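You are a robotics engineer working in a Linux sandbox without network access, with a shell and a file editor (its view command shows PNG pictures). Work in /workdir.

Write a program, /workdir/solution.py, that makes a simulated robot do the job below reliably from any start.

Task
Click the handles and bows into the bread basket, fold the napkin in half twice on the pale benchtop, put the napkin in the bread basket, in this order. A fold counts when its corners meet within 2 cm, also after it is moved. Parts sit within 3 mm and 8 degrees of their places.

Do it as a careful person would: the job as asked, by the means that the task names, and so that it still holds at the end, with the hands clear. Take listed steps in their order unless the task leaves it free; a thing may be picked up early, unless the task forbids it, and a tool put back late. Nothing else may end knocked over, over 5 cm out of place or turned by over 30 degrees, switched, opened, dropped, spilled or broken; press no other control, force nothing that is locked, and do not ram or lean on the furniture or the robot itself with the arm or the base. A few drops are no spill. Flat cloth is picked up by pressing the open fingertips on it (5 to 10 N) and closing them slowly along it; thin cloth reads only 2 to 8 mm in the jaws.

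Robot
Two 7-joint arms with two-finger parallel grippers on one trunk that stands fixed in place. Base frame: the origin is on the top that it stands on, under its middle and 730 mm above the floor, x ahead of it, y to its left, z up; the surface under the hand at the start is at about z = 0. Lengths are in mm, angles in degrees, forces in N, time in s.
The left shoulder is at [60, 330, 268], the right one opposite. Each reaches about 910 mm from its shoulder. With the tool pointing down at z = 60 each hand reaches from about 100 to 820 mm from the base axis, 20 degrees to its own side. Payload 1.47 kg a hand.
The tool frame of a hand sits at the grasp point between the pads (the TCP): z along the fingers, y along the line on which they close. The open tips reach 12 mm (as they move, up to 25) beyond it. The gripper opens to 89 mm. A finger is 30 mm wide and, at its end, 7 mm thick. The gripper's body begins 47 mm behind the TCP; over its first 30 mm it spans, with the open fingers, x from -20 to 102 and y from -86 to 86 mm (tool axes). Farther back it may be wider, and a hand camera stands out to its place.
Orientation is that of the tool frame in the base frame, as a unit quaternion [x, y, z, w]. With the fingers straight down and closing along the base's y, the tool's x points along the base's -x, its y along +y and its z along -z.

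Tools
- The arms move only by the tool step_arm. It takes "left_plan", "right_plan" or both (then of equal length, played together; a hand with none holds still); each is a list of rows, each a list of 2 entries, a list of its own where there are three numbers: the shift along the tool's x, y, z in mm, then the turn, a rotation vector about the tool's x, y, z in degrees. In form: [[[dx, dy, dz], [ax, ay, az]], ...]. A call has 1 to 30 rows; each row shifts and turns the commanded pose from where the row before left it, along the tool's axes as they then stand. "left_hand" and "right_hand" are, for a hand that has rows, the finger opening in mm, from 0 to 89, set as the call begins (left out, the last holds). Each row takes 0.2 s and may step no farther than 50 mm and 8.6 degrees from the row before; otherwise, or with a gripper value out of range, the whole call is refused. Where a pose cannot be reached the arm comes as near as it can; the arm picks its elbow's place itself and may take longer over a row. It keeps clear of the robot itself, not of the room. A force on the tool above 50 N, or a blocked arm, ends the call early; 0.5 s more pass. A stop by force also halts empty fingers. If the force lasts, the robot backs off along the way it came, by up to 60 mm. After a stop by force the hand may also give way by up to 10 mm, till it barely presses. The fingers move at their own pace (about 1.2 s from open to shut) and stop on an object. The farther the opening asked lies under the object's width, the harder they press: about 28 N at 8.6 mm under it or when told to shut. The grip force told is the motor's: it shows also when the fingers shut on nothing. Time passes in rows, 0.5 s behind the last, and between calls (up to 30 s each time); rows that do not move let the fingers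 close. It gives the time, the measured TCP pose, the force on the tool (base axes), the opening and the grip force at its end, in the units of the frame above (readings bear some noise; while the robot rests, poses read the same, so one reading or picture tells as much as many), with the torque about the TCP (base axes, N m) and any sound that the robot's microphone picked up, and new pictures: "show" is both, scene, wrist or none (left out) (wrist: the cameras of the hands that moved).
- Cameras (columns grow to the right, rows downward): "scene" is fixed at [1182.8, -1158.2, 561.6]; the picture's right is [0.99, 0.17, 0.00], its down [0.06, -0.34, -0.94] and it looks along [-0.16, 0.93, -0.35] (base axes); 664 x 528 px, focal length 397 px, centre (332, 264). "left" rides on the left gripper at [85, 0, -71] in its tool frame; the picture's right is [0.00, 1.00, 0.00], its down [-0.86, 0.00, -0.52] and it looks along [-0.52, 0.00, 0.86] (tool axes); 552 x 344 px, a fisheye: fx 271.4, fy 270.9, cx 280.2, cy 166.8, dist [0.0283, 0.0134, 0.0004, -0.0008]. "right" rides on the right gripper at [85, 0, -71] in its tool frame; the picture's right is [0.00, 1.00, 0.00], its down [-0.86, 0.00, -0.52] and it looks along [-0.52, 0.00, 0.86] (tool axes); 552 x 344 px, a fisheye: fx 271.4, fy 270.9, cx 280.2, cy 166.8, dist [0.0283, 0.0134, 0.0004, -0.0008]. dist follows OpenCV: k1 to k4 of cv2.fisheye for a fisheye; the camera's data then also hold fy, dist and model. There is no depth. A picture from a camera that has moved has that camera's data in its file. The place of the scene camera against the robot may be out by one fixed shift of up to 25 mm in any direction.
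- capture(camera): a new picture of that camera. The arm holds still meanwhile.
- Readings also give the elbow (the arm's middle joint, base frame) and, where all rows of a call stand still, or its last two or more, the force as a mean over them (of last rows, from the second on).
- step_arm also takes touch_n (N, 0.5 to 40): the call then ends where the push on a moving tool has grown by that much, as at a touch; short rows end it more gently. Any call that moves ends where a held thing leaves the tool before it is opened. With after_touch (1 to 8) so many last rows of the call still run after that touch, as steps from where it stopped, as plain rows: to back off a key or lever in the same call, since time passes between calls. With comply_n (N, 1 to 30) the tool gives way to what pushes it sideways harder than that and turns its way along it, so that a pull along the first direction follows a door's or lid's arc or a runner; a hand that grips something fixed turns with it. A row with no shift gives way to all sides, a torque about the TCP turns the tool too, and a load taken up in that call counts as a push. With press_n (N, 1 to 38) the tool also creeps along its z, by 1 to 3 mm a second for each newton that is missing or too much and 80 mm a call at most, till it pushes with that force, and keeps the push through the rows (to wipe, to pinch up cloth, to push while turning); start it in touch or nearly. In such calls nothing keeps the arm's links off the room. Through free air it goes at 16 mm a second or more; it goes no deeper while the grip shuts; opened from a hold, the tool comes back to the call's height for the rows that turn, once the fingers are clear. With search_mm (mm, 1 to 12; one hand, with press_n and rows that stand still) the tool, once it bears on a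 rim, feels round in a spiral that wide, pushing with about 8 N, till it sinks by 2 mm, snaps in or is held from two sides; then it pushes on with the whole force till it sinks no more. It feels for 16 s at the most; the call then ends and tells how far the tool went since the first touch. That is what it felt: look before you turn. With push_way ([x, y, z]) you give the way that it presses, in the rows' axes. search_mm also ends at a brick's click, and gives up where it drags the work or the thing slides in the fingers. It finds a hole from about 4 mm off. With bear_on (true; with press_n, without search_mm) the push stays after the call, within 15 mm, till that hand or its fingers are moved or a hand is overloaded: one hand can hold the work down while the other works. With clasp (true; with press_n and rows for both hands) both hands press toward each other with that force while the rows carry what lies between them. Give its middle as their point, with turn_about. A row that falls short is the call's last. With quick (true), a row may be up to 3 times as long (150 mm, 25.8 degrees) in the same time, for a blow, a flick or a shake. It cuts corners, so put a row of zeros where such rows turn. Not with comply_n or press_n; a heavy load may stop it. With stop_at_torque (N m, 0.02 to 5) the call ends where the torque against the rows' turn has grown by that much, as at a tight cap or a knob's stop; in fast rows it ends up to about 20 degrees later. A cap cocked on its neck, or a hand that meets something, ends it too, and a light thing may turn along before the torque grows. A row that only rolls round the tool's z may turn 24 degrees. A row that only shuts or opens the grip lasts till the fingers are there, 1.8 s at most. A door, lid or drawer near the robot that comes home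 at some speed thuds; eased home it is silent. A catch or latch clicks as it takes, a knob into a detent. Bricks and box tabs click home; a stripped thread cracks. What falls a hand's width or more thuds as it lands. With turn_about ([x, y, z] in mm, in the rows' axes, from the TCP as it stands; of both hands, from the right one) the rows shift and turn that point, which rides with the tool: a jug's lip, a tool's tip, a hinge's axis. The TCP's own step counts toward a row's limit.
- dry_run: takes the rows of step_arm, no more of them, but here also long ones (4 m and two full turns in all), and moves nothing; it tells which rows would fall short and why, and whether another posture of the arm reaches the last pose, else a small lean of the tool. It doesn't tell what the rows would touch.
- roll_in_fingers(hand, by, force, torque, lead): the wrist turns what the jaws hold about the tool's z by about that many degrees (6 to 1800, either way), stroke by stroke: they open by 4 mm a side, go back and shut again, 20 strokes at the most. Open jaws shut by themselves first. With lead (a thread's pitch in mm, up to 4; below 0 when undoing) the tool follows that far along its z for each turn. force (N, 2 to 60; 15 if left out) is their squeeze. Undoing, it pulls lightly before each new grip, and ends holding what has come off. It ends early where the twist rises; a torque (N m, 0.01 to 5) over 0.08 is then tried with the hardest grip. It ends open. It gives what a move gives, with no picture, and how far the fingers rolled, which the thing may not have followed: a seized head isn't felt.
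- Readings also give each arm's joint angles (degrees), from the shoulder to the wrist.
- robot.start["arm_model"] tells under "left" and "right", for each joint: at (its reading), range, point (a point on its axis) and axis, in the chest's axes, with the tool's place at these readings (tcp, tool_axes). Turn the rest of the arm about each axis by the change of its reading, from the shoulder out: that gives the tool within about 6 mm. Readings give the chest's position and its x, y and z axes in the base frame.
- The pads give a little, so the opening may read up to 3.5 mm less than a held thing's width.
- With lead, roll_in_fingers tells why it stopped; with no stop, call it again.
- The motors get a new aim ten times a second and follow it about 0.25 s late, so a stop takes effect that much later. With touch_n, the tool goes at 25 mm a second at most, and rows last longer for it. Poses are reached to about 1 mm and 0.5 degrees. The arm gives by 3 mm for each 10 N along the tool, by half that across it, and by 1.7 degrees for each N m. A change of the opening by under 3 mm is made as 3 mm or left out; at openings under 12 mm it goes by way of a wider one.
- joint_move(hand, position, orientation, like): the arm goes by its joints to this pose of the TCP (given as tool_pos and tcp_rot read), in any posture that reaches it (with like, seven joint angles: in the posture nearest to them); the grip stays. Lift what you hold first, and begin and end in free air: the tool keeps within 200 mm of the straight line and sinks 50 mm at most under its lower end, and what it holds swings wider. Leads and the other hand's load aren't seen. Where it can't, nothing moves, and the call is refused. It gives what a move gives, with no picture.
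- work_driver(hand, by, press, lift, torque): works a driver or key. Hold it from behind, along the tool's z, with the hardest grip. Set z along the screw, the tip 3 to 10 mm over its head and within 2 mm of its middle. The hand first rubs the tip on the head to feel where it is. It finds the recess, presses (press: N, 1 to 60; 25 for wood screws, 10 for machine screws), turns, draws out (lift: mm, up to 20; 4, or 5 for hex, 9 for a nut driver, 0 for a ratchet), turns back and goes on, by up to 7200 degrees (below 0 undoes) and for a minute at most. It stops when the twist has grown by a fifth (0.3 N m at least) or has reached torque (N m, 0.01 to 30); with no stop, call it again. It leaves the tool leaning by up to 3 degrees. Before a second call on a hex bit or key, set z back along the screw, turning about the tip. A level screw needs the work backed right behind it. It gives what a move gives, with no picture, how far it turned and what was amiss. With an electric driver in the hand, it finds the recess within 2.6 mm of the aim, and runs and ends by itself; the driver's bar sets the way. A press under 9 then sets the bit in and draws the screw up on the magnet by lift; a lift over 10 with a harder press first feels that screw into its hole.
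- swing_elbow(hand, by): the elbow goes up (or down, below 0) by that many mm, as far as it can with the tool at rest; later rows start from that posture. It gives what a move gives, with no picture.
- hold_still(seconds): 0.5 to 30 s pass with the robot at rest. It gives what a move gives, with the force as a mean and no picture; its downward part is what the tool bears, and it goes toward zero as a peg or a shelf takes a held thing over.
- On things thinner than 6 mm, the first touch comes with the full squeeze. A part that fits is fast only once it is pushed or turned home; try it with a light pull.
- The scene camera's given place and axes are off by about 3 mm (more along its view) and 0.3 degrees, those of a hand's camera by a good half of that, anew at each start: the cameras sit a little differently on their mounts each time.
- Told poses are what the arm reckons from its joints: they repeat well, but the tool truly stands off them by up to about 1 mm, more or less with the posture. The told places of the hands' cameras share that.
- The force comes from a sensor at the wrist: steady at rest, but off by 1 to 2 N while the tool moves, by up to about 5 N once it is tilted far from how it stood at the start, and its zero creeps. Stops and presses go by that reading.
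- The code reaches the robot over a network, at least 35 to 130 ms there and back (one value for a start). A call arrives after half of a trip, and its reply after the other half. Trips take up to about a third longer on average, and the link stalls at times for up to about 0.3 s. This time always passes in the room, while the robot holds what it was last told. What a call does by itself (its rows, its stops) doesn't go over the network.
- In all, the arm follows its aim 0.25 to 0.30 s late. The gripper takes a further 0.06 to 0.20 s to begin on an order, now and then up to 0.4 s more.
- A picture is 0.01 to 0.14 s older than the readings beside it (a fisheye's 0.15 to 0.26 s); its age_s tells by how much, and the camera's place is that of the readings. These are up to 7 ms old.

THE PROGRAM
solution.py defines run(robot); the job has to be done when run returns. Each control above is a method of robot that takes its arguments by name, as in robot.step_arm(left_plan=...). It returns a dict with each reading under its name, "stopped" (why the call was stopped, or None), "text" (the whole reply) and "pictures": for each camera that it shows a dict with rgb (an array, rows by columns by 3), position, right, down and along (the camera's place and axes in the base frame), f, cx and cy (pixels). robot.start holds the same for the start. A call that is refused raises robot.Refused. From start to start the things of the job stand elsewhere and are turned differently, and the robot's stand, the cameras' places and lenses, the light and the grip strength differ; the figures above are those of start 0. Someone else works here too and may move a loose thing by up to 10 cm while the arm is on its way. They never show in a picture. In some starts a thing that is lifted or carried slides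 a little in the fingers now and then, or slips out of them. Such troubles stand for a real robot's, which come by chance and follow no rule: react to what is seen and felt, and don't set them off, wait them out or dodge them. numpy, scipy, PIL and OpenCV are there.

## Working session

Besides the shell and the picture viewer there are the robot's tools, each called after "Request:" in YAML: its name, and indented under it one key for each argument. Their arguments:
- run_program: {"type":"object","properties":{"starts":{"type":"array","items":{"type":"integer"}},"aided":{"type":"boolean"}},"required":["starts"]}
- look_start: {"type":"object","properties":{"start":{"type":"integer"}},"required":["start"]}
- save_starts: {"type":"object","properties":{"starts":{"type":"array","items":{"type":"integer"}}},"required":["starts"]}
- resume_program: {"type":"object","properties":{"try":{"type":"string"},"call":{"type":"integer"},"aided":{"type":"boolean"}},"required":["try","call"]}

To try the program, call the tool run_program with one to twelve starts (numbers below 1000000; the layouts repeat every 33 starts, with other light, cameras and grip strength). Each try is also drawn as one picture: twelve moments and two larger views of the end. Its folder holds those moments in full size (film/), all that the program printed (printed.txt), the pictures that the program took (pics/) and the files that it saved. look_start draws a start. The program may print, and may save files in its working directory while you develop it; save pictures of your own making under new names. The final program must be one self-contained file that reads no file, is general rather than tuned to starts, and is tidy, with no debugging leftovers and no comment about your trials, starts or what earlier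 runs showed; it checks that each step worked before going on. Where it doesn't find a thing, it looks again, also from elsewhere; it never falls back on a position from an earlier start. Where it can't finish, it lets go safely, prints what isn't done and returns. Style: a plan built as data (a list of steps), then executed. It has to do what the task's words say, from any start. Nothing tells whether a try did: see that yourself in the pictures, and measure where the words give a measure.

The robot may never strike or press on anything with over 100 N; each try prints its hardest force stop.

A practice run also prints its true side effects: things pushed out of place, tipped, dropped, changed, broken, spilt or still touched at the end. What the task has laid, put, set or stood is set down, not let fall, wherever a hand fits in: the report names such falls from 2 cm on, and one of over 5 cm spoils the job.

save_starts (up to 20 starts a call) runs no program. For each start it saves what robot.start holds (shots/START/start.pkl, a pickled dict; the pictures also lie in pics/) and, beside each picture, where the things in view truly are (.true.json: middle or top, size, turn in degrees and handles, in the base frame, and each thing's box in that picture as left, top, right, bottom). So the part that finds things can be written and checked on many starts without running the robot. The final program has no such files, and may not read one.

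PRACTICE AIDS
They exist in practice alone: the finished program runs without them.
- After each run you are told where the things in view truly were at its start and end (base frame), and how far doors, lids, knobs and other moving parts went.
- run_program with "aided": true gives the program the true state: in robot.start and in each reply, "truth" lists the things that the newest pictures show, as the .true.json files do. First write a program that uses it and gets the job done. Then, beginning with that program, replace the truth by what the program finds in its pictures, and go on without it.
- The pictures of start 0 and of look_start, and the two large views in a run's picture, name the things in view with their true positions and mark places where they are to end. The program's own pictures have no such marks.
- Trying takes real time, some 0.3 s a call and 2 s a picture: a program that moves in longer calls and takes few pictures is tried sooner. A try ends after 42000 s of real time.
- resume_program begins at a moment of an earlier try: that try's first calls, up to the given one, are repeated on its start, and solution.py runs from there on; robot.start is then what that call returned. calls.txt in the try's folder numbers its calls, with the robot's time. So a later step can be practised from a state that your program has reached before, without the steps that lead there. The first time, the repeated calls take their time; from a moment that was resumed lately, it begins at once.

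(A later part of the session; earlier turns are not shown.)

```bash
cd /workdir && ls runs/119_start129 | head; ls -l --time-style=full-iso runs/119_start129/pics | awk '{print $7,$9}' | sed -n '2p;40p;100p;200p;300p;400p' ; cat nl.sh sh.sh sum.sh; cat dev/plog.py dev/plog2.py
```

```text
calls.pkl
calls.txt
film
film.png
log.pkl
log.txt
out.pkl
pics
printed.txt
solution.py
00:00:00.000000000 000_left.json
00:00:00.000000000 098_right.json
00:00:00.000000000 1170_left.json
00:00:00.000000000 348_right.json
00:00:00.000000000 613_left.json
00:00:00.000000000 960_left.json
#!/bin/bash
r=$1; shift
for s in "$@"; do echo "=== $s"; sed -n '/^NAPKIN/,$p' runs/${r}_start$s/log.txt | grep -v "let go\|^done\|^NAPKIN" | sed "s/^ *//; s/, /,/g; s/'//g" | cut -c1-170; done
#!/bin/bash
# sh.sh run start [from] [n] : compact log
grep -v "^    approach l-\?[0-9]* short -\?[0-3]\.[0-9] t[6-9]\|^cpu" /workdir/runs/$1_start$2/log.txt | sed 's/; the commanded pose is now the measured one//; s/setback (click in the \([a-z]*\) \([a-z]\)[a-z]*)/SB \1 \2/; s/done: click in the/DONE/; s/ basket \[.*//' | uniq -c | sed 's/^ *1 //' | tail -n +${3:-1} | head -${4:-200} | cut -c1-${5:-135}
#!/bin/bash
# sum.sh run : short summary of parts logs
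for d in /workdir/runs/$1_*; do echo "== $(basename $d) $(grep -c '^done' $d/log.txt) done"; grep -v '^done\|^cpu' $d/log.txt | grep "${2:-setback\|EXC\|!!\|END}" | cut -c1-${3:-200}; done
# ---- dev logging for real-scene runs
import sys
TRUTH={}
def _see(self,arm):
    r=self.robot.capture(camera=arm.name); self.truth=r.get('truth') or []; self.pic=r['pictures'][arm.name]
    for n in {t['name'] for t in self.truth}: TRUTH[n]=[t for t in self.truth if t['name']==n]
    LOG.append(dict(tag=TAG[0],pic=self.pic,truth=self.truth,t=self.reply['t'],bench=tuple(self.bench) if self.bench else None,o=arm.opening,arm=arm.name,tool=tuple(arm.pose),mount=tuple(arm.mount)))
    return View(self.pic,arm.opening,arm.mount)
Rig.see=_see; TAG=['']; OUT={}
def I(v): return str(np.round(v).astype(int).tolist()).replace(' ','')
def F(v): return str(np.round(np.asarray(v,float),1).tolist()).replace(' ','')
def err(name,pose,period=360):
    ts=[t for t in TRUTH.get(name,[]) if 'centre' in t]
    if not ts: return '?'
    t=min(ts,key=lambda t:apart(t['centre'],pose.p)); return F(pose.to_own(t['centre'])[:2])+'y%.1f'%wrap(t['yaw']-heading(pose.R[:,0]),period)
def berr(b):
    ts=TRUTH.get('twine bow',[])
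    if not ts: return '?'
    c=b.to_base([0,0,-9.5]); t=min(ts,key=lambda t:norm(t['centre']-c))
    return 't%.0f(%d) d%s y%.0f'%(tilt(b.R[:,2]),t['tilt'],F(t['centre']-c),wrap(t['yaw']-heading(b.R[:,0]),180))
CALLS=[]
class Recorder:
    def __init__(self,robot): self.robot,self.start,self.Refused=robot,robot.start,robot.Refused
    def __getattr__(self,name):
        def f(**a):
            try: r=getattr(self.robot,name)(**a)
            except self.Refused as e: CALLS.append((name,a,str(e))); raise
            CALLS.append((name,a,r)); return r
        return f
def logged(fn):
    def run(robot):
        out=sys.stdout; sys.stdout=open('log.txt','w',buffering=1); t0=time.process_time()
        for t in robot.start.get('truth') or []: TRUTH.setdefault(t['name'],[]).append(t)
        try: guarded(fn)(Recorder(robot))
        finally:
            print('cpu %.0f'%(time.process_time()-t0)); pickle.dump(LOG,open('log.pkl','wb')); pickle.dump(OUT,open('out.pkl','wb')); pickle.dump((robot.start,CALLS),open('calls.pkl','wb')); sys.stdout=out
    return run
def lam(P): return tilt(-P.R[:,2])*np.sign(-P.R[2,0])
def after(cls,name,fn):
    old=getattr(cls,name)
    def new(self,*a,**k):
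        TAG[0]=name; r=old(self,*a,**k)
        try: fn(self,r,*a,**k)
        except Exception as e: print('logerr',name,repr(e))
        return r
    setattr(cls,name,new)
def T(W): return '%.0f'%W.rig.reply['t']
def herr(h):
    ts=TRUTH.get('rope handle',[]); c=h.to_base([0,0,21.5]); t=min(ts,key=lambda t:norm(t['centre']-c))
    return 't%.0f(%d) d%s y%.0f at%s'%(tilt(h.R[:,2]),t['tilt'],F(t['centre']-c),wrap(t['yaw']+90-heading(h.R[:,0]),180),I(t['centre']))
def gname(g): return [k for k in ('BY_TOP','BY_FOOT','BY_LOOPS','BY_STEM','BY_ROPE') if globals()[k] is g][0][3:].lower()
after(PartsWork,'take',lambda W,part,parts,seat:print(' ',T(W),'take',gname(W.grip),W.arm.name[0],'l%.0f'%lam(W.arm.pose),'hold',I([W.held.to_base(W.grip.point)[0],24-W.held.to_base(W.grip.point)[2]]),'o',W.arm.opening,berr(part) if W.kind is not HANDLE else herr(part) if W.grip is not BY_TOP else '','firm'*int(W.firm)))
_m=PartsWork.measure
def measure(W):
    h=W.held; TAG[0]='measure'; _m(W)
    try:
        if W.grip is BY_LOOPS: LOG[-1].update(prior=tuple(h),held=tuple(W.held)); print('   measure',F(W.held.p-h.p),berr(W.arm.pose.carrying(W.held)),'firm'*int(W.firm))
    except Exception as e: print('logerr measure',repr(e))
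PartsWork.measure=measure
after(PartsWork,'approach',lambda W,r,arm,pose,back,**k:print('    approach l%.0f short %.1f'%(lam(pose),r),'t%.0f'%tilt(arm.pose.carrying(W.held).R[:,2]) if W.arm else '') if abs(r)>1.5 or 'beyond' in k else None)
after(PartsWork,'lay',lambda W,r,*st:print('   laid',W.laid and I(W.rig.bench.to_own(W.laid[0])[:2])))
_f=PartsWork.feel_in
def feel_in(W,pose,seat):
    g=W.rig.glide; Z=[]; axes=(W.scene.basket.R@seat.place.R).T[:2]
    def glide(arm,*p,**k):
        r=g(arm,*p,**k)
        if k.get('touch_n')==4: Z.append(np.r_[axes@(arm.pose.p-pose.p),arm.pose.p[2]-pose.p[2]])
        return r
    W.rig.glide=glide
    try: return _f(W,pose,seat)
    finally:
        del W.rig.glide; OUT.setdefault('dabs',[]).append((seat.name,Z))
        try: print('   dabs',T(W),len(Z),' '.join(F(z) for z in Z[:2]+Z[2:][-3:]),'o',W.arm.opening,'basket',err('bread basket',W.scene.basket))
        except Exception as e: print('logerr dabs',repr(e))
PartsWork.feel_in=feel_in
after(PartsWork,'press',lambda W,r,arm,*p:print('   pressed',p[-1],T(W),W.rig.snapped,'dz %.1f'%(arm.pose.carrying(W.held).p[2]-46) if W.arm else 'z %.0f'%arm.pose.p[2]))
def tyaw(b):
    t=min(TRUTH['twine bow'],key=lambda t:apart(t['centre'],b.p)); return 'Y%d'%wrap(t['yaw']-[k for k in TRUTH['bread basket'] if 'centre' in k][0]['yaw'],180)
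after(Scene,'look_at_bows',lambda S,r,place,d:print('   see',[berr(b)+' '+(tyaw(b) if place[2]>50 else '') for b in r]) if d!=200 or place[2]>50 else None)
after(PartsWork,'straighten',lambda W,r,b:print('   straightened',T(W)))
after(Scene,'fallen_handle_near',lambda S,r,place,d,*a:print('   fallen',d,herr(r)) if d<300 else None)
_sw=Rig.swing_to
def swing_to(R,arm,pose,*o):
    try: _sw(R,arm,pose,*o)
    except Setback as e: print('   sw',e,np.degrees(arm.joints).round().tolist()); raise
Rig.swing_to=swing_to
def report(sc):
    TAG[0]='end'; sc.find_basket(); b=[t for t in TRUTH['bread basket'] if 'centre' in t][0]; K=level(at_height(b['centre'],0),b['yaw'])
    print('END',T(sc),'basket',I(sc.rig.bench.to_own(K.p)[:2]),round(wrap(b['yaw']-sc.yaw)),[I(K.to_own(t['centre']))+'y%dt%d'%(wrap(t['yaw']-b['yaw'],180),t['tilt']) for t in sc.rig.truth if t['name'] in('rope handle','twine bow')])

_c2=Rig.call; LIMIT=[1300]
def _lim(self,control,**a):
    if self.reply['t']>LIMIT[0]: LIMIT[0]=1e9; raise TimeoutError('limit')
    return _c2(self,control,**a)
Rig.call=_lim

_c3=Rig.call
def _ref(self,control,**a):
    try: return _c3(self,control,**a)
    except Setback as e: raise
Rig.call=_ref
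```

```bash
cd /workdir && cat src/k_parts.py
```

```text
# ---------------------------------------------------------------- handling the handles and bows

MOST_LEAN = 63            # of the hand
MOST_SKEW = 3.5           # of a bow against the rim
SIDE_GRIP = Pose(np.array([0, 18, 12]), pointing(-90, 40))      # the hand, in the frame of a part that it takes up from its side
TIP_FACE = np.array([(x, y, tip_depth(0)) for x in range(-15, 16) for y in range(-7, 8)])      # of the shut fingers
SPOTS = np.mgrid[-14:14.1:0.5, -10:10.1:0.5].reshape(2, -1).T   # where holes may be, along and across the rim, against their seen place


def lying(kind, p, yaw, roll):
    """The pose of a part that lies on the bench."""
    R = turn([0, 0, yaw]) @ turn([roll, 0, 0])
    return Pose(at_height(p, 1.5 - (kind.shape @ R[2]).min()), R)


def both_ways(pose):
    """A part's pose and the one that looks the same."""
    return [pose, turned(pose, [0, 0, 180])]


def sinkage(grip, pose):
    """How much too low the hand is at a pose to keep off the bench, open or shut on a part."""
    points = np.vstack([hand_points(grip.opening), hand_points(grip.width)])
    return (np.where(points[:, 2] > 0, 0.5, 10) - pose.to_base(points)[:, 2]).max()


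def awkwardness(grip, pose, boxes):
    """The cost of the hand's lean at a pose; endless where it would touch something, open or shut on a part."""
    lean = tilt(-pose.R[:, 2])
    if lean > MOST_LEAN or sinkage(grip, pose) > 0 or min(room(pose, opening, boxes) for opening in (grip.opening, grip.width)) < 1.2:
        return np.inf
    return (lean / 35) ** 2


def put_pose(grip, held, target, boxes):
    """The cost and the pose with which a hand brings a part to a target, or as close above it as the bench lets it."""
    pose = target.carrying(held.inverse())
    drop = max(0, sinkage(grip, pose) + 0.1)
    pose = pose.shifted(drop * UP)
    return (drop / 5) ** 2 + awkwardness(grip, pose, boxes) if drop < 14 else np.inf, pose


def grip_poses(grip, part):
    """The poses in which a hand can close on a part, with costs that rise as less of it lies squarely on the pads."""
    frames = [(part.R @ R, cost) for R, cost in grip.turns]
    first = frames[0][0]
    line = first[:, 0]
    askew = [(at_height(line, 0), FIRM)] + [(turn([0, 0, angle]) @ line, FIRM + 2) for angle in (20, -20)]
    frames += [(bending(line, other) @ first, cost) for other, cost in askew if len(grip.turns) == 1 and unit(other) @ line < 0.99]
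    tips = hand_points(grip.width)[:30]
    for (frame, more), flip, roll in itertools.product(frames, (0, 180), range(-grip.most_roll, grip.most_roll + 1, 10)):
        R = frame @ turn([0, 0, flip]) @ turn([roll, 0, 0]) @ pointing(90)
        across, _, along = (grip.face @ part.R.T @ R).T
        for aside, back in grip.holds if tilt(-R[:, 2]) < MOST_LEAN else ():
            share = np.mean((np.abs(across + aside) < 14) & (along < back - 1))
            pose = Pose(part.to_base(grip.point) - R @ [aside, 0, tip_depth(grip.width) - back], R)
            if share > 0.25 and part.to_own(pose.to_base(tips))[:, 2].max() < grip.under:
                yield more + 2 / share - 2 + (aside / 13) ** 4, pose


class PartsWork:
    """Takes the handles and bows to their seats and clicks them in."""

    def __init__(self, scene):
        self.scene, self.rig = scene, scene.rig
        self.arm = self.kind = self.grip = None      # the hand that holds a part, and how
        self.held = None                             # the part's pose in its tool frame
        self.firm = False                            # whether that grip is meant for the seat
        self.laid = []                               # where a part was last let go
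        self.failed = []                             # the arms and poses with which a move went wrong or was in vain
        self.misses = 0                              # of handles in the rack
        self.slants = []                             # of the present part against the fingers, each time that it was laid down again

    # ---- planning

    def strain(self, arm, pose, back=UP):
        """The cost of coming up to a pose; it is higher where that has gone wrong before."""
        start = pose.shifted(20 * back)
        failures = sum(one is arm and norm(other.p - pose.p) < 20 and norm(turn_of(other.R.T @ pose.R)) < 15 for one, other in self.failed)
        return arm.strain(start.lifted_to(LOW_TRAVEL_Z), start, pose) + 4 * failures if failures < 2 else np.inf

    def ways(self, grip, part, seat):
        """The costs of taking a part to its seat, or to some place on the bench; with the hand's poses on the way."""
        seated = [(0, target, self.rig.boxes) for target in both_ways(self.scene.basket.carrying(seat.place))]
        laid = [(8 + cost, target, ()) for roll, cost in seat.kind.rests.items() for target in both_ways(lying(seat.kind, part.p, 0, roll))]
        best = {}
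        for cost, pose in cheapest(grip_poses(grip, part)):
            held = pose.inverse().carrying(part)
            lean = awkwardness(grip, pose, self.rig.boxes) + sum(6 * (abs(slant - tilt(held.R[:, 2])) < 6) for slant in self.slants)
            for more, target, boxes in seated * int(cost < FIRM) + laid if np.isfinite(lean) else ():
                key = pose.R.tobytes(), target.R.tobytes(), bool(boxes)
                if tilt(-target.R @ held.R[2]) < MOST_LEAN and cost + lean + more < best.get(key, [np.inf])[0]:
                    putting, put = put_pose(grip, held, target, boxes)
                    option = cost + lean + more + putting, [pose, put] if boxes else [pose]
                    best[key] = min(best.get(key, option), option, key=lambda option: option[0])
        return best.values()

    def plan(self, part, seat):
        """The cost of the next move of a part, and how it is held, by which arm and at which poses."""
        def with_arms(poses):
            return [(sum(map(self.strain, (arm, arm), poses, (-poses[0].R[:, 2], UP))), (arm, poses)) for arm in self.rig.arms]

        self.scene.mark(without=part)
        for more, grip in zip(itertools.count(0, 50), seat.kind.grips):
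            for cost, (arm, poses) in best_first(self.ways(grip, part, seat), with_arms):
                return cost + more, grip, arm, poses
        return np.inf, None, None, None

    def put_pose(self, target):
        """The cost and the pose with which the hand brings the held part to a target."""
        rough = [put_pose(self.grip, self.held, pose, self.rig.boxes) for pose in both_ways(target)]
        return next(best_first(rough, lambda pose: [(self.strain(self.arm, pose), pose)]), (np.inf, None))

    def seat_pose(self, seat):
        return self.put_pose(self.scene.basket.carrying(seat.place).shifted(2 * UP))[1] if self.firm else None

    def free_spots(self, *arms):
        """A few free places on the bench, well in from its edge, that suit some arms."""
        own = np.array([(u, depth, 0) for u in range(-520, 521, 40) for depth in range(120, 380, 40)])
        spots = self.rig.bench.to_base(own)
        free = np.min([box.distance(spots) for box in self.rig.boxes], 0)
        costs = sum((apart(spots, arm.base) / 100 - 4.7) ** 2 for arm in arms)
        costs += sum(np.maximum(0, 380 - apart(spots, arm.base)) / 30 for arm in self.rig.arms) ** 2
        costs += (np.maximum(0, 130 - free) / 30) ** 2 + (np.maximum(0, 220 - own[:, 1]) / 50) ** 2
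        chosen = []
        for spot in spots[np.argsort(costs + 1000 * (free < 55))]:
            if len(chosen) < 4 and all(apart(spot, other) > 90 for other in chosen):
                chosen.append(spot)
        return chosen

    def stages(self, seat):
        """Yields places, with the hand's poses, at which to lay the held part so that it can best go on to its seat."""
        kind, goals = seat.kind, both_ways(self.scene.basket.carrying(seat.place))
        taker = min(self.rig.arms, key=lambda arm: min(self.strain(arm, goal.carrying(SIDE_GRIP)) for goal in goals))

        def with_rests(place):
            return [(more + cost, (place[0], pose)) for roll, more in kind.rests.items()
                    for cost, pose in [self.put_pose(lying(kind, *place, roll))]]

        places = itertools.product(self.free_spots(self.arm, taker), range(0, 360, 30))
        rough = [(min(30, self.strain(taker, pose) + awkwardness(BY_LOOPS, pose, self.rig.boxes)), place)
                 for place in places for pose in [lying(kind, *place, 90).carrying(SIDE_GRIP).shifted(12 * UP)]]
        return (option for _, option in best_first(rough, with_rests))

    # ---- moves

    def approach(self, arm, pose, back, beyond=0, **options):
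        """Comes up to a pose against the way of back, feeling its way; gives how far short it stopped."""
        rig = self.rig
        start = pose.shifted(20 * back)
        if not rig.try_travel(arm, start, pose):
            self.failed += [(arm, pose)] * 2
            raise Setback(f"the {arm.name} arm can't get there")
        rig.reach(arm, start.lifted_to(max(start.p[2] + 10, 115)), **options)
        if not rig.glide(arm, start, stride=5, touch_n=6):
            rig.reach(arm, start)
            rig.glide(arm, pose.shifted(-beyond * back), stride=3, touch_n=3)
        return (arm.pose.p - pose.p) @ back

    def take(self, parts, seat):
        """Takes up the part that is easiest to get at, and gives its pose."""
        rig, kind = self.rig, seat.kind
        plans = cheapest((*self.plan(part, seat), part) for part in parts)
        if not plans:
            raise Setback(f"no hand gets at the {kind.name}" if parts else f"the {kind.name} is not where it was")
        _, grip, arm, (pose, *onward), part = plans[0]
        self.failed.append((arm, pose))
        if self.approach(arm, pose, -pose.R[:, 2], opening=grip.opening) > 4:
            raise Setback(f"the fingers met something on their way to the {kind.name}")
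        rig.wait(arm, 1, opening=0)
        self.arm, self.kind, self.grip, self.held, self.firm = arm, kind, grip, arm.pose.inverse().carrying(part), bool(onward)
        if not self.holds():
            self.release()
            raise Setback(f"the fingers missed the {kind.name}")
        self.failed.pop()
        arm.hang = 50 * (kind is HANDLE)
        rig.glide(arm, arm.pose.shifted(20 * UP), stride=5)
        rig.rise(arm)
        return part

    def holds(self):
        return self.arm is not None and 0.7 * self.grip.width < self.arm.opening < self.grip.width + 5

    def check_held(self):
        if not self.holds():
            self.rig.losses.append(at_height(self.arm.pose.p, 0))
            raise Setback(f"the {self.kind.name} has slipped")

    def measure(self):
        """Looks whether a bow has slid in the fingers; what the camera can tell is the part across its line of sight."""
        self.check_held()
        if self.grip is BY_LOOPS:
            tool, view = self.arm.pose, self.rig.see(self.arm)
            bow = tool.carrying(Pose(self.held.p * [1, 0, 1], self.held.R))
            sight = unit(bow.p - view.eye.p)
            shifts = np.array([0.7 * sight, tool.R[:, 1], 4 * np.cross(sight, tool.R[:, 1])])
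            bow, match = fit_bow([BowSight(view, bow.p, self.arm.opening)], bow, shifts, (2, 2, 2), 300, trust=6)
            self.held = tool.inverse().carrying(bow)
            self.firm &= match > 170

    def release(self):
        arm, opening, rig = self.arm, self.grip.opening, self.rig
        for _ in range(3):
            rig.wait(arm, 2, opening=opening)
            if arm.opening > opening - 4:
                break
        self.arm, arm.hang = None, 0
        rig.glide(arm, arm.pose.shifted(-25 * arm.pose.R[:, 2]), stride=8)
        rig.rise(arm)

    def lay(self, stages=()):
        """Sets what the hand holds down at the first of some places that it gets to, or else anyhow."""
        arm = self.arm
        anyhow = ((spot, arm.easiest(spot + (30 + arm.hang) * UP, heading(spot - arm.base))) for spot in self.free_spots(arm))
        for place, pose in itertools.chain(itertools.islice(stages, 4), anyhow):
            with contextlib.suppress(Setback):
                self.approach(arm, pose, UP, beyond=4 + arm.hang)
                break
        else:
            raise Setback(f"there is no place to set the {self.kind.name} down")
        self.laid = [place] if arm.opening > 2 else []
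        self.rig.losses += [place] * (arm.opening <= 2)
        self.failed.append((arm, pose))
        self.release()

    def insert(self, seat):
        """Brings the held part over its seat as that stands now, and feels its pegs into the holes."""
        arm, pose = self.arm, self.seat_pose(seat)
        if pose is not None:
            self.scene.find_seat(seat, arm, heading(pose.R[:, 1]) - 90)
            self.measure()
            pose = self.seat_pose(seat)
        if pose is None:
            raise Setback(f"the {arm.name} hand can't bring the {seat.name} to its seat")
        self.failed.append((arm, pose))
        self.rig.snapped = False
        self.feel_in(pose, seat)
        self.failed.pop()

    def feel_in(self, pose, seat):
        """Dabs the pegs on the rim where the holes are likeliest, till they sink in. Close to its hole, a peg's point dips a little."""
        rig, arm, axes = self.rig, self.arm, (self.scene.basket.R @ seat.place.R).T[:2]

        def dab(spot):
            rim = max(heights[-5:])
            hover = max(rim + 2.5, pose.p[2] + PEG_LENGTH)
            rig.glide(arm, arm.pose.lifted_to(hover), pose.shifted(spot @ axes).lifted_to(hover), stride=10)
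            rig.glide(arm, arm.pose.lifted_to(rim - 7), stride=2, touch_n=4)
            self.check_held()
            if rim - arm.pose.p[2] < 5:
                heights.append(arm.pose.p[2])
            return axes @ (arm.pose.p - pose.p), max(0, rim - arm.pose.p[2])

        self.approach(arm, pose.shifted(6 * axes[0]), UP, beyond=6)      # beside the holes, to feel how high the rim is
        self.check_held()
        heights, borne = [arm.pose.p[2]], [0]                            # borne: how far across it the rim has been felt
        odds = (1 + norm(2 * SPOTS / seat.kind.doubt) ** 2) ** -2
        for _ in range(50 if heights[0] > pose.p[2] - 4 else 0):
            spot = SPOTS[odds.argmax()]
            at, dip = dab(spot)
            off = norm(SPOTS - at)
            if rig.snapped or dip >= 5 and min(borne) - 1.5 < at[1] < max(borne) + 1.5:
                return
            if dip < 5:
                odds *= 0.05 + np.exp(-(dip - 1.6 * np.maximum(0, 1.9 - off)) ** 2 / 0.7)
                odds *= 1 - 0.7 * (np.minimum(off, norm(SPOTS - spot)) < 0.7)
                borne += [at[1]] * int(dip < 0.7)
            elif dab(at + [5, 0])[1] < 3:
                odds *= 0.002 + np.exp(-off ** 2)
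                borne.append(at[1])
            else:                                                        # past the rim's edge
                odds *= 0.002 + (np.sign(at[1]) * (at[1] - SPOTS[:, 1]) > 7)
        self.firm = False
        raise Setback(f"the {seat.name} does not go into its holes")

    def press(self, arm, *pushes):
        """Pushes down till something clicks, giving way sideways so that it can't jam, and eases off again."""
        rig, down, height = self.rig, (-UP @ arm.pose.R).tolist(), arm.pose.p[2]
        for push in pushes:
            if not rig.snapped and arm.pose.p[2] > height - 10:
                rig.wait(arm, 10, press_n=push, comply_n=2, push_way=down)
        rig.wait(arm, 5, press_n=2, comply_n=1, push_way=down)

    def straighten(self, bow):
        """Shuts the fingers on the sides of a bow that stands in its hole, which turns it into line; tells whether a hand could."""
        self.scene.mark(without=bow)
        options = cheapest((awkwardness(BY_SIDES, pose, self.rig.boxes) + self.strain(arm, pose), arm, pose)
                           for cost, pose in grip_poses(BY_SIDES, bow) if cost < FIRM for arm in self.rig.arms)
        for _, arm, pose in options[:1]:
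            if self.approach(arm, pose, -pose.R[:, 2], opening=BY_SIDES.opening) < 4:
                self.rig.wait(arm, 3, opening=BY_SIDES.width - 4)
            self.arm, self.grip = arm, BY_SIDES
            self.release()
        return bool(options)

    def line_up(self, seat):
        """Makes sure that a bow stands straight in its hole, for once clicked it can't be turned; else it counts as loose."""
        scene = self.scene
        for allowed in (2, MOST_SKEW, MOST_SKEW):
            scene.find_basket()
            part = scene.basket.carrying(seat.place)
            skew = min((abs(wrap(heading(bow.R[:, 0]) - heading(part.R[:, 0]), 180)) for bow in scene.look_at_bows(part.p, 200)
                        if norm(bow.p - part.p) < 6 and tilt(bow.R[:, 2]) < 15), default=90)
            if skew < allowed or skew > 35 or not self.straighten(part):
                break
        if skew >= MOST_SKEW:
            scene.filled.remove(seat)
            self.laid = [part.p]
            raise Setback(f"the {seat.name} does not stand in line")

    def press_home(self, seat):
        """Presses on a part that stands loosely in its seat, with the shut fingertips."""
        scene, rig = self.scene, self.rig
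        if seat.kind is TWINE_BOW:
            self.line_up(seat)
        else:
            scene.find_basket()
        part = scene.basket.carrying(seat.place)
        scene.mark(without=part)
        top, yaw = part.p + seat.kind.shape[:, 2].max() * UP, heading(part.R[:, 0])
        options = []
        for arm, quarter in itertools.product(rig.arms, range(4)):
            R = arm.easiest(top + 25 * UP, yaw + 90 * quarter).R
            pose = Pose(top - np.average(TIP_FACE @ R.T, 0, np.exp(-2 * TIP_FACE @ R[2])), R)      # its lowest part goes on top
            options.append((self.strain(arm, pose) + tilt(-R[:, 2]) / 3 + np.where(room(pose, 0, rig.boxes) < 3, np.inf, 0), arm, pose))
        for _, arm, pose in cheapest(options)[:1]:
            short = self.approach(arm, pose, UP, beyond=6, opening=0)
            if -4 < short < 15:
                self.press(arm, 22, 38, 38)
            elif short < 0 and seat.kind is HANDLE:
                scene.filled.remove(seat)
                self.laid = [part.p]
            rig.rise(arm)

    # ---- steps

    def fetch_handle(self, seat):
        scene = self.scene
        if not self.laid:
            scene.find_racked(arms=[self.plan(scene.board.carrying((scene.racked or RACK)[0]), seat)[2] or self.rig.arms[0]])
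        if scene.racked and not self.laid:
            try:
                self.take([scene.board.carrying(scene.racked[0])], seat)
            except Setback:
                self.misses += 1
                if self.misses % 3 == 0:      # what hides its holes is no standing handle
                    scene.rack = [place for place in scene.rack if place is not scene.racked[0]]
                raise
            scene.racked.pop(0)
        else:
            places, racked, self.laid = self.laid + self.rig.losses[:3], scene.racked, []
            scene.racked = list(scene.rack)      # unless it is found elsewhere
            handle = scene.find_fallen_handle(*places)
            scene.racked = racked
            handle = self.take(both_ways(handle), seat)
            self.firm &= lies_flat(handle)      # only then is it seen well enough
            self.rig.losses.clear()

    def fetch_bow(self, seat):
        scene = self.scene
        if not self.laid:
            scene.find_bows(*self.rig.losses[:3])
            self.laid = [min(scene.bows, key=lambda bow: self.plan(bow, seat)[0]).p]
        near = [bow for bow in scene.look_at_bows(self.laid.pop(), 200) if any(bow is loose for loose in scene.bows)]
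        bow = self.take(near, seat)
        scene.bows = [other for other in scene.bows if other is not bow]

    def set_in(self, seat):
        """A part is set down and taken anew till it is held in a grip in which it can go into its seat."""
        for _ in range(4):
            if not self.holds():
                (self.fetch_handle if seat.kind is HANDLE else self.fetch_bow)(seat)
                self.scene.mark()
                self.measure()
            if self.seat_pose(seat) is not None:
                break
            self.slants.append(tilt(self.held.R[:, 2]))
            self.lay(self.stages(seat))
        else:
            raise Setback(f"no grip is found for the {seat.name}")
        self.insert(seat)
        self.slants = []
        if self.grip is BY_TOP:
            pose = self.arm.pose.shifted(-4 * UP)
            self.press(self.arm, 25)
            if not self.rig.snapped:      # it may have slid in the fingers instead of sinking in
                self.feel_in(pose, seat)
        self.release()
        self.scene.filled.append(seat)

    def click_in(self, seat):
        if seat not in self.scene.filled:
            self.set_in(seat)
        if not self.rig.snapped:
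            self.press_home(seat)
        self.scene.mark()

    def check_clicked(self, seat):
        if not self.rig.snapped:
            raise Setback(f"the {seat.name} has not clicked")

    def let_go(self):
        """Sets down whatever is between the fingers, and takes the hands up."""
        if self.arm is not None and (self.arm.opening > 2 or self.kind is HANDLE):      # a handle may hang on a finger
            self.lay()
        self.arm = None
        for arm in self.rig.arms:
            arm.hang = 0
            self.rig.rise(arm)

    def recover(self):
        """Goes on with a part that is still held well; else frees the hand and notes where the part went."""
        if self.holds():
            self.rig.rise(self.arm)
        else:
            self.let_go()
```

```bash
cd /workdir && cat src/h_scene.py
```

```text
# ---------------------------------------------------------------- the scene

class Grip(NamedTuple):
    """A way to hold a part, in the part's frame."""
    point: tuple          # where the fingers take it
    turns: list           # that take x to a line on which they may close, with their costs
    most_roll: int        # how far the hand may be rolled about that line against the pegs
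    width: float          # the jaws read up to a quarter less
    opening: float        # with which they come and go
    face: np.ndarray      # points round the grip on which a pad may bear
    holds: list           # where the point may lie on the pads: off their middle and back from their tips
    under: float = np.inf      # the height that the fingertips have to stay under


class Kind(NamedTuple):
    name: str
    grips: list           # the best first
    shape: np.ndarray     # points on its outside
    rests: dict           # the tilts at which it may be let go on the bench, with their costs
    pegs: list            # where they begin
    doubt: tuple          # how far they may be off when it is held: along the rim and across it

    @property
    def box(self):
        return Box(level((self.shape.max(0) + self.shape.min(0)) / 2, 0), np.ptp(self.shape, axis=0) / 2)


FIRM = 4      # the cost of a grip that just bears setting a part in
STALK = np.outer((-4, -2, 0, 2, 4), UP)
BY_TOP = Grip((0, 0, 48.5), [(turn([angle, 0, 0]) @ turn([0, 0, 90]), abs(angle) / 10) for angle in (0, 20, -20)], 40,
              11, 34, np.zeros((1, 3)), [(0, 14)])
BY_FOOT = Grip((40, 0, 12), [(np.eye(3), 0)], 120, 14, 30, STALK, [(0, 6), (10.5, 3.7), (-10.5, 3.7), (0, 3)])
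BY_ROPE = Grip((0, 0, 48.5), [(turn([0, 90, 0]), FIRM)], 180, 11, 40, np.zeros((1, 3)), [(0, 10), (0, 5), (0, 2)])
BY_SIDES = Grip((0, 0, 0), [(turn([0, 0, 90]), 0)], 40, 18, 50, STALK, [(0, 9)])
BY_LOOPS = Grip((0, 0, 0), [(np.eye(3), 0)], 180, BOW_LENGTH, 58, np.array([(0, y, z) for y in range(-9, 10, 2) for z in (-3, -1, 1, 3)]),
                list(itertools.product((0, 6, -6, 11, -11, 15, -15), (8, 6.5, 5, 3.5, 2, 0, -2))))
BY_STEM = Grip((0, 0, -8), [(turn([0, 0, angle]), FIRM) for angle in range(0, 180, 30)], 180, 12, 24, STALK,
               list(itertools.product((0, 12, -12), (8, 5, 2, 0))), under=-4.5)
HANDLE = Kind("handle", [BY_TOP, BY_FOOT, BY_ROPE], ARCH, {HANDLE_REST: 0}, [(-40, 0, 0), (40, 0, 0)], (6, 3.5))
TWINE_BOW = Kind("bow", [BY_LOOPS, BY_STEM], BOW, {66: 0, 78: 0, 90: 1, 100: 10, 180: 30}, [(0, 0, -12)], (3, 5))
PEG_LENGTH = 11


class Seat:
    def __init__(self, name, kind, place):
        self.name, self.kind, self.place = name, kind, place      # place: of its part, in the basket's frame


SEATS = [Seat(f"{name} handle", HANDLE, level([x, 0, RIM_Z], 90)) for name, x in (("left", RIM), ("right", -RIM))] + [
    Seat(f"{name} bow", TWINE_BOW, level([x, RIM, RIM_Z + 12], 0)) for name, x in (("left", 70), ("middle", 0), ("right", -70))]
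RACK = [level([x, 0, 22], 90) for x in (-60, -110)]      # the handles on the board
BOARD_BOXES = [Box(level([0, 0, 4], 0), (130, 60, 4)), Box(level([50, 0, 11], 0), (57, 47, 11)), Box(level([-85, 0, 11], 0), (37, 52, 11))]
BASKET_BOXES = [Box(level([0, 0, 0], 0), (125, 125, 4))] + [
    Box(level(RIM * way(yaw) + RIM_Z / 2 * UP, yaw), (7.5, 125, RIM_Z / 2)) for yaw in (0, 90, 180, 270)]
LOOKOUTS = [(u, depth, 0) for depth in (200, 450) for u in (-340, 340, 0)]      # from these all of the bench is seen
CLOSE_UP = ((-70, -25), (70, -25), (0, 45))                                       # the camera's shifts for a look in depth
SWEEP = ((-70, -55), (70, -55), (70, 55), (-70, 55))


class Scene:
    """Finds things and keeps where they were last seen."""

    def __init__(self, rig):
        self.rig = rig
        self.board = self.basket = self.napkin_at = self.heap = None
        self.rack, self.racked = list(RACK), list(RACK)      # where on the board handles may stand, and where they do
        self.bows, self.filled = [], []                      # the loose bows, and the seats with a part

    @property
    def yaw(self):
        return heading(self.rig.bench.R[:, 0])

    @property
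    def area(self):
        """The frame, on the bench's front edge, of the free part beside the basket."""
        bench = self.rig.bench
        basket, board = bench.to_own([self.basket.p, self.board.p])[:, 0]
        return bench.shifted((basket + 304 * np.sign(board - basket)) * bench.R[:, 0])

    def basket_gap(self, points):
        return np.abs(self.basket.to_own(points)[..., :2]).max(-1) - 125

    def mark(self, without=None):
        """Tells the rig what stands on the bench, but for the part at a pose."""
        groups = [(self.board, BOARD_BOXES), (self.basket, BASKET_BOXES)] + [(bow, [TWINE_BOW.box]) for bow in self.bows]
        groups += [(self.board.carrying(place), [HANDLE.box]) for place in self.racked]
        groups += [(self.basket.carrying(seat.place), [seat.kind.box]) for seat in self.filled]
        self.rig.boxes = [Box(frame.carrying(box.pose), box.half) for frame, boxes in groups for box in boxes
                          if without is None or len(boxes) > 1 or norm(frame.p - without.p) > 10]
        self.rig.boxes += [self.heap] if self.heap else []

    def forget_heap(self):
        self.heap = None
        self.mark()

    def places(self, *first):
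        """Where to look for a thing: at these places, then all over the bench."""
        return [at_height(p, 0) for p in first] + list(self.rig.bench.to_base(LOOKOUTS))

    def find_bench(self):
        """Finds the bench's front edge and its ends; if need be, the hands turn their cameras."""
        rig = self.rig
        views = [View(rig.robot.start["pictures"][arm.name], arm.opening) for arm in rig.arms]
        for lean in (-25, 50, 0):
            bench, score = locate(views, BENCH_EDGES, level([450, 0, 0], 90), (1900, 1300), np.arange(-60, 61, 2))
            if score > 0.1:
                rig.bench = bench
                return
            rig.glide_all({arm: [turned(arm.pose, [0, lean, 0])] for arm in rig.arms})
            views += [rig.see(arm) for arm in rig.arms]
        raise Setback("the bench's edge is not in view")

    def survey(self):
        """Finds the bench and what is on it, and how the cameras sit on the hands."""
        self.find_bench()
        views, middle = [], self.rig.bench.carrying(level([0, 300, 0], 0))
        for row in np.reshape(self.places(), (2, -1, 3)):
            for place in row:
                with contextlib.suppress(Setback):
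                    views += self.rig.look(place, 400)
            self.board, board = locate(views, BOARD_EDGES, middle, (1200, 640), np.arange(0, 360, 4))
            self.basket, basket = locate(views, BASKET_EDGES, middle, (1200, 640), np.arange(-45, 45, 3))
            if min(board, basket) > 0.35:
                break
        self.napkin_at = middle.p
        with contextlib.suppress(Setback):
            pose, size = Cloth(views, middle, (1200, 640), 2).rectangle(self.yaw)
            self.napkin_at, self.heap = pose.p, Box(pose, (*size / 2, 40))
        self.mark()
        self.find_board()
        views = self.find_basket()
        self.basket = max((turned(self.basket, [0, 0, yaw]) for yaw in (0, 90, 180, 270)),
                          key=lambda pose: sum(dark_spot(views, p)[1] for p in pose.to_base(HOLES)))
        self.mark()
        for arm in sorted(self.rig.arms, key=lambda arm: arm.parked):
            views = []
            for yaw, distance in ((0, 240), (120, 330), (240, 280)):
                with contextlib.suppress(Setback):
                    views += self.rig.look(at_height(self.basket.p, RIM_Z), distance, arms=[arm], yaws=range(yaw, yaw + 90, 30))
            arm.mount = true_mount(views, self.basket)

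    def check_found(self):
        if self.basket_gap(self.board.p) < 50:
            raise Setback("the basket and the board are not told apart")

    def find(self, name, edges, last, turns, distance, **how):
        """The pose of a thing and a view from right above it."""
        places = self.places(last.p)
        while places and len(places) < 12:
            place = places.pop(0)
            with contextlib.suppress(Setback):
                views = self.rig.look(place, distance, **how)
                pose, score = locate(views, edges, Pose(place, last.R), (700, 700), turns)
                if score > 0.35 and apart(pose.p, place) < 50:
                    return pose, views
                places[:0] = [pose.p] if score > 0.35 else []
            distance = 340
        raise Setback(f"the {name} is nowhere to be seen")

    def find_board(self, **how):
        self.board, views = self.find("handle board", BOARD_EDGES, self.board, np.arange(0, 360, 4), 270, **how)
        self.mark()
        return views

    def find_basket(self, **how):
        self.basket, views = self.find("basket", BASKET_EDGES, self.basket, np.arange(-45, 45, 3), 330, shifts=((0, -40), (0, 60)), **how)
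        self.mark()
        return views

    def find_seat(self, seat, arm, yaw):
        """Finds the basket and then, from close by, where exactly a seat's holes are."""
        self.find_basket(arms=[arm])
        holes = self.basket.to_base(seat.place.to_base(seat.kind.pegs))
        with contextlib.suppress(Setback):
            views = self.rig.look(holes.mean(0), 210, arms=[arm], yaws=yaw + np.array([0, -30, 30, -60, 60]))
            spots, depths = zip(*(dark_spot(views, p) for p in holes))
            if min(depths) > DARK:
                self.basket = self.basket.shifted(np.mean(spots - holes, 0))

    def find_racked(self, **how):
        """Finds the board; a handle stands in its rack where no hole is seen empty. Of holes out of view nothing new is known."""
        views = self.find_board(**how)
        depths = [max(dark_spot(views, p)[1] for p in self.board.carrying(place).to_base(HANDLE.pegs)) for place in self.rack]
        self.racked = [place for place, depth in zip(self.rack, depths)
                       if depth < 0.4 and (depth > 0 or any(place is known for known in self.racked))]
        self.mark()

    def fallen_handle_near(self, place, distance, reach, least):
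        views = self.rig.look(place, distance, SWEEP if distance > 250 else CLOSE_UP)
        for view, seat in itertools.product(views, self.filled):
            view.hide(self.basket.carrying(seat.place).to_base(seat.kind.shape))
        guesses = [locate([view], ARCH_EDGES, level(place, 0), (2 * reach, 2 * reach), np.arange(0, 360, 10))[0] for view in views]
        handle, score = max((handle_at(views, guess) for guess in guesses), key=lambda found: found[1])
        if score < least:
            raise Setback("no handle lies there")
        return handle

    def find_fallen_handle(self, *first):
        """It is plain to see on the bench and in the basket, but faint on the board's wood."""
        plain = [(place, 280, 0.4) for place in self.places(*first, self.board.p, self.basket.p)]
        for place, reach, least in plain + [(self.board.p, 140, 0.2)]:
            with contextlib.suppress(Setback):
                handle = self.fallen_handle_near(place, 310, reach, least)
                return self.fallen_handle_near(at_height(handle.p, 0), 230, 80, least)
        raise Setback("the fallen handle is nowhere to be seen")

    def look_at_bows(self, place, distance):
        """Brings the loose bows round a place up to date; gives the bows, loose or not, that are close to it."""
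        views = self.rig.look(place, distance, SWEEP if distance > 250 else CLOSE_UP)
        seen = [bow for bow in bows_in(views) if apart(bow.p, place) < 0.7 * distance]
        seated = [self.basket.to_base(seat.place.p) for seat in self.filled]
        self.bows = [bow for bow in self.bows if apart(bow.p, place) > 0.25 * distance and all(apart(bow.p, new.p) > 20 for new in seen)]
        self.bows += [bow for bow in seen if all(norm(bow.p - p) > 30 for p in seated)]
        self.mark()
        return [bow for bow in seen if apart(bow.p, place) < 60]

    def find_bows(self, *first):
        """Looks round till it knows of a loose bow."""
        for place in self.places(*first, self.board.to_base([60, 0, 0]), self.basket.p):
            if not self.bows:
                with contextlib.suppress(Setback):
                    self.look_at_bows(place, 320)
        if not self.bows:
            raise Setback("no loose bow is to be seen")
```

```bash
cd /workdir && ./sh.sh 119 129 1 130 150
```

```text
done: find the things on the bench
  102 take top r l0 hold [0,12] o 8.8  firm
    approach l0 short 9.0 t0
   dabs 127 1 [-0.1,-0.1,1.1] o 10.7
   pressed 25 131 True dz -0.3
DONE left handle
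  156 take top r l0 hold [-1,12] o 8.8  firm
    approach l0 short 8.8 t0
   dabs 191 6 [-0.2,0.0,8.6] [1.2,0.0,9.0] [-1.0,-1.7,1.4] [3.5,-0.9,8.8] [-0.4,-1.8,1.8] o 10.7
   pressed 25 195 True dz -0.8
DONE right handle
   see []
  251 take loops r l-50 hold [-6,1] o 38.9 t90(90) d[0.3,-0.1,0.3] y0 firm
   measure [0.5,0.2,1.1] t92(90) d[0.6,0.3,-0.5] y1 firm
   measure [0.1,0.3,0.3] t62(58) d[-1.0,0.3,-0.1] y-0 firm
    approach l44 short 8.0 t0
   dabs 282 2 [0.4,-0.1,6.3] [-0.7,-0.1,1.1] o 46.8
   see ['t13(0) d[-1.9,0.6,0.2] y1 Y-11']
   straightened 325
   see ['t16(0) d[-2.8,0.9,0.4] y0 Y0']
SB left b: the left bow does not stand in line
   see ['t71(0) d[12.0,-20.4,9.3] y64 Y0', 't0(0) d[-0.1,0.7,1.0] y-1 Y0']
  390 take loops l l-47 hold [1,6] o 21.2 t71(0) d[12.0,-20.4,9.3] y64 firm
SB left b: the bow has slipped
    approach l0 short -4.3 t60
   laid []
   see []
SB left b: the bow is not where it was
  465 take loops r l10 hold [11,8] o 38.4 t90(90) d[-0.7,0.3,0.6] y-0 
   measure [-0.9,0.5,-0.4] t90(90) d[0.4,0.2,0.0] y-0 
   laid [-520,240]
  510 take loops r l-50 hold [-7,2] o 38.4 t90(90) d[-0.7,-0.9,1.8] y1 firm
   measure [0.1,0.0,0.4] t93(90) d[-1.7,-0.3,1.0] y1 firm
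   measure [-0.3,-0.3,0.0] t61(58) d[-0.4,1.2,1.6] y0 firm
    approach l43 short 8.9 t0
   dabs 595 23 [-0.9,-0.1,8.6] [0.8,-0.0,8.6] [-2.9,-1.9,8.9] [-2.2,4.2,8.8] [-0.7,-5.2,2.0] o 38.4
   see ['t180(180) d[0.9,-0.9,0.6] y-0 Y88']
SB left b: the left bow does not stand in line
   see []
SB left b: the bow is not where it was
    approach l0 short 26.1 
SB left b: the fingers met something on their way to the bow
SB left b: the bow is not where it was
   see []
   !! step_arm 712.1 stopped in row 4 (right hand): the force on the tool passed its limit at 50 N (the readings are from after the stop); the command
    approach l20 short 27.1 
SB left b: the fingers met something on their way to the bow
    approach l20 short 26.5 
SB left b: the fingers met something on their way to the bow
    approach l20 short 27.1 
SB left b: the fingers met something on their way to the bow
    approach l20 short 26.8 
SB left b: the fingers met something on their way to the bow
    approach l-10 short 27.0 
SB left b: the fingers met something on their way to the bow
    approach l0 short 26.8 
SB left b: the fingers met something on their way to the bow
   !! step_arm 878.4 stopped in row 3 (right hand): the held thing left the tool
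PARTS TIMEOUT
NAPKIN
  NAP t913 n104 [[-3,248,1],[8,319,1],[138,518,1],[-14,386,1]] d[72,305,138,238,71,201] area 0.28 rect [107,297]
   seen [('c2:2', 0.99), ('c0:1', 0.9), ('c3:4', 0.89)] None
   pinch 32 [('l', 'c0:31', '[20,269]', 2.7)]
   == draw_out
  NAP t946 n107 [[146,35,19],[100,98,1],[121,350,1],[65,147,1]] d[80,317,139,253,60,211] area 0.22 rect [102,235]
   seen [('c2:1', 0.94), ('c1:17', 0.91)] None
   let go [('l', 2.7, 0)]
   == put_down
  NAP t965 n110 [[136,17,1],[100,98,1],[121,350,1],[65,148,1]] d[89,333,149,253,61,210] area 0.29 rect [105,323]
   seen [('c2:2', 0.99), ('c3:3', 0.96), ('c0:74', 0.95), ('c0:5', 0.94)] None
   pinch 32 [('l', 'c2:29', '[106,325]', 0.0)]
   let go [('l', 0.0, 0)]
   pinch 40 [('l', 'c2:29', '[106,325]', 8.0)]
   pinch 32 [('r', 'c3:29', '[92,159]', 2.1)]
   pair span 166 [0, 0] [3.6, 2.1]
   hung span 187 [3.6, 2.1] t1026
   let go [('l', 3.6, 0)]
   == hang_by_pair
  NAP t1039 n113 [[-109,40,6],[95,5,1],[198,279,1],[-52,303,3]] d[207,389,269,293,332,251] area 0.72 rect [251,324]
   let go [('r', 2.1, 30)]
   == put_down
  NAP t1066 n119 [[-109,40,6],[95,5,1],[198,279,1],[-50,342,1]] d[207,389,308,293,367,256] area 0.76 rect [253,313]
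   seen [('c0:1', 0.98), ('c2:4', 0.98), ('c3:2', 0.98)] None
   pinch 32 [('l', 'c1:57', '[76,59]', 2.1)]
   pinch 32 [('r', 'c0:29', '[-87,60]', 0.0)]
   let go [('r', 0.0, 0)]
   pinch 40 [('r', 'c0:29', '[-87,60]', 2.1)]
   pair span 163 [0, 0] [2.1, 2.1]
   hung span 168 [2.1, 2.1] t1126
   let go [('l', 2.1, 0)]
   == hang_by_pair
  NAP t1139 n122 [[-56,283,6],[164,176,13],[147,26,1],[-40,51,1]] d[245,328,233,151,240,189] area 0.62 rect [268,253]
   seen [('c3:3', 0.98), ('c2:2', 0.95)] None
   pinch 32 [('l', 'c2:28', '[159,52]', 6.3)]
   pair span 304 [0, 90] [6.3, 2.1]
   hung span 345 [6.3, 2.1] t1170
   let go [('r', 2.1, 30)]
   == hang_on
  NAP t1184 n125 [[-126,295,2],[98,251,1],[225,274,60],[32,132,1]] d[228,356,227,142,136,247] area 0.47 rect [341,206]
   seen [('c3:1', 0.98)] None
   let go [('l', 6.3, 0)]
   == put_down
  NAP t1205 n131 [[-123,297,2],[98,251,1],[242,337,17],[32,132,1]] d[226,367,226,168,136,294] area 0.48 rect [301,237]
   seen [('c3:1', 0.98), ('c2:4', 0.93)] None
   pinch 32 [('l', 'c3:63', '[24,195]', 2.1)]
   hanging t1229 n132 [[52,0,102],[72,174,53],[75,57,122],[35,30,309]] d[182,65,210,136,296,193]
   landed t1237 n133 [[51,181,5],[77,328,0],[84,235,6],[39,260,16]] d[149,63,81,93,80,52]
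   let go [('l', 2.1, 0)]
   == dangle
  NAP t1248 n136 [[51,181,5],[77,328,0],[84,235,6],[42,258,17]] d[149,63,78,93,80,49] area 0.24 rect [155,163]
   seen [('c0:3', 0.95), ('c2:90', 0.9)] None
   pinch 32 [('l', 'c0:30', '[64,209]', 2.1)]
   == draw_out
  NAP t1283 n141 [[162,36,14],[91,223,1],[167,165,2],[146,133,1]] d[200,130,99,96,105,38] area 0.19 rect [141,155]
   seen [('c2:91', 0.93)] None
   pinch 32 [('r', 'c1:19', '[86,205]', 2.1)]
   pair span 170 [90, 90] [2.1, 2.1]
   hung span 208 [2.1, 2.3] t1320
   let go [('l', 2.1, 0)]
   == hang_on
  NAP t1332 n144 [[172,292,1],[82,41,2],[-45,102,1],[10,294,4]] d[267,288,162,141,263,200] area 0.56 rect [231,271]
   seen [('c1:3', 0.98), ('c2:85', 0.93), ('c0:2', 0.88)] None
   pinch 32 [('l', 'c1:28', '[79,69]', 2.1)]
   pair span 254 [0, 180] [2.1, 2.1]
   hung span 324 [2.1, 2.1] t1371
   let go [('r', 2.1, 30)]
   == hang_on
  NAP t1383 n149 [[74,88,1],[213,282,55],[-4,146,1],[-91,222,1]] d[245,97,213,262,315,116] area 0.52 rect [260,258]
   seen [('c0:1', 0.98), ('c3:54', 0.94)] None
   pinch 32 [('r', 'c0:29', '[65,116]', 2.1)]
```

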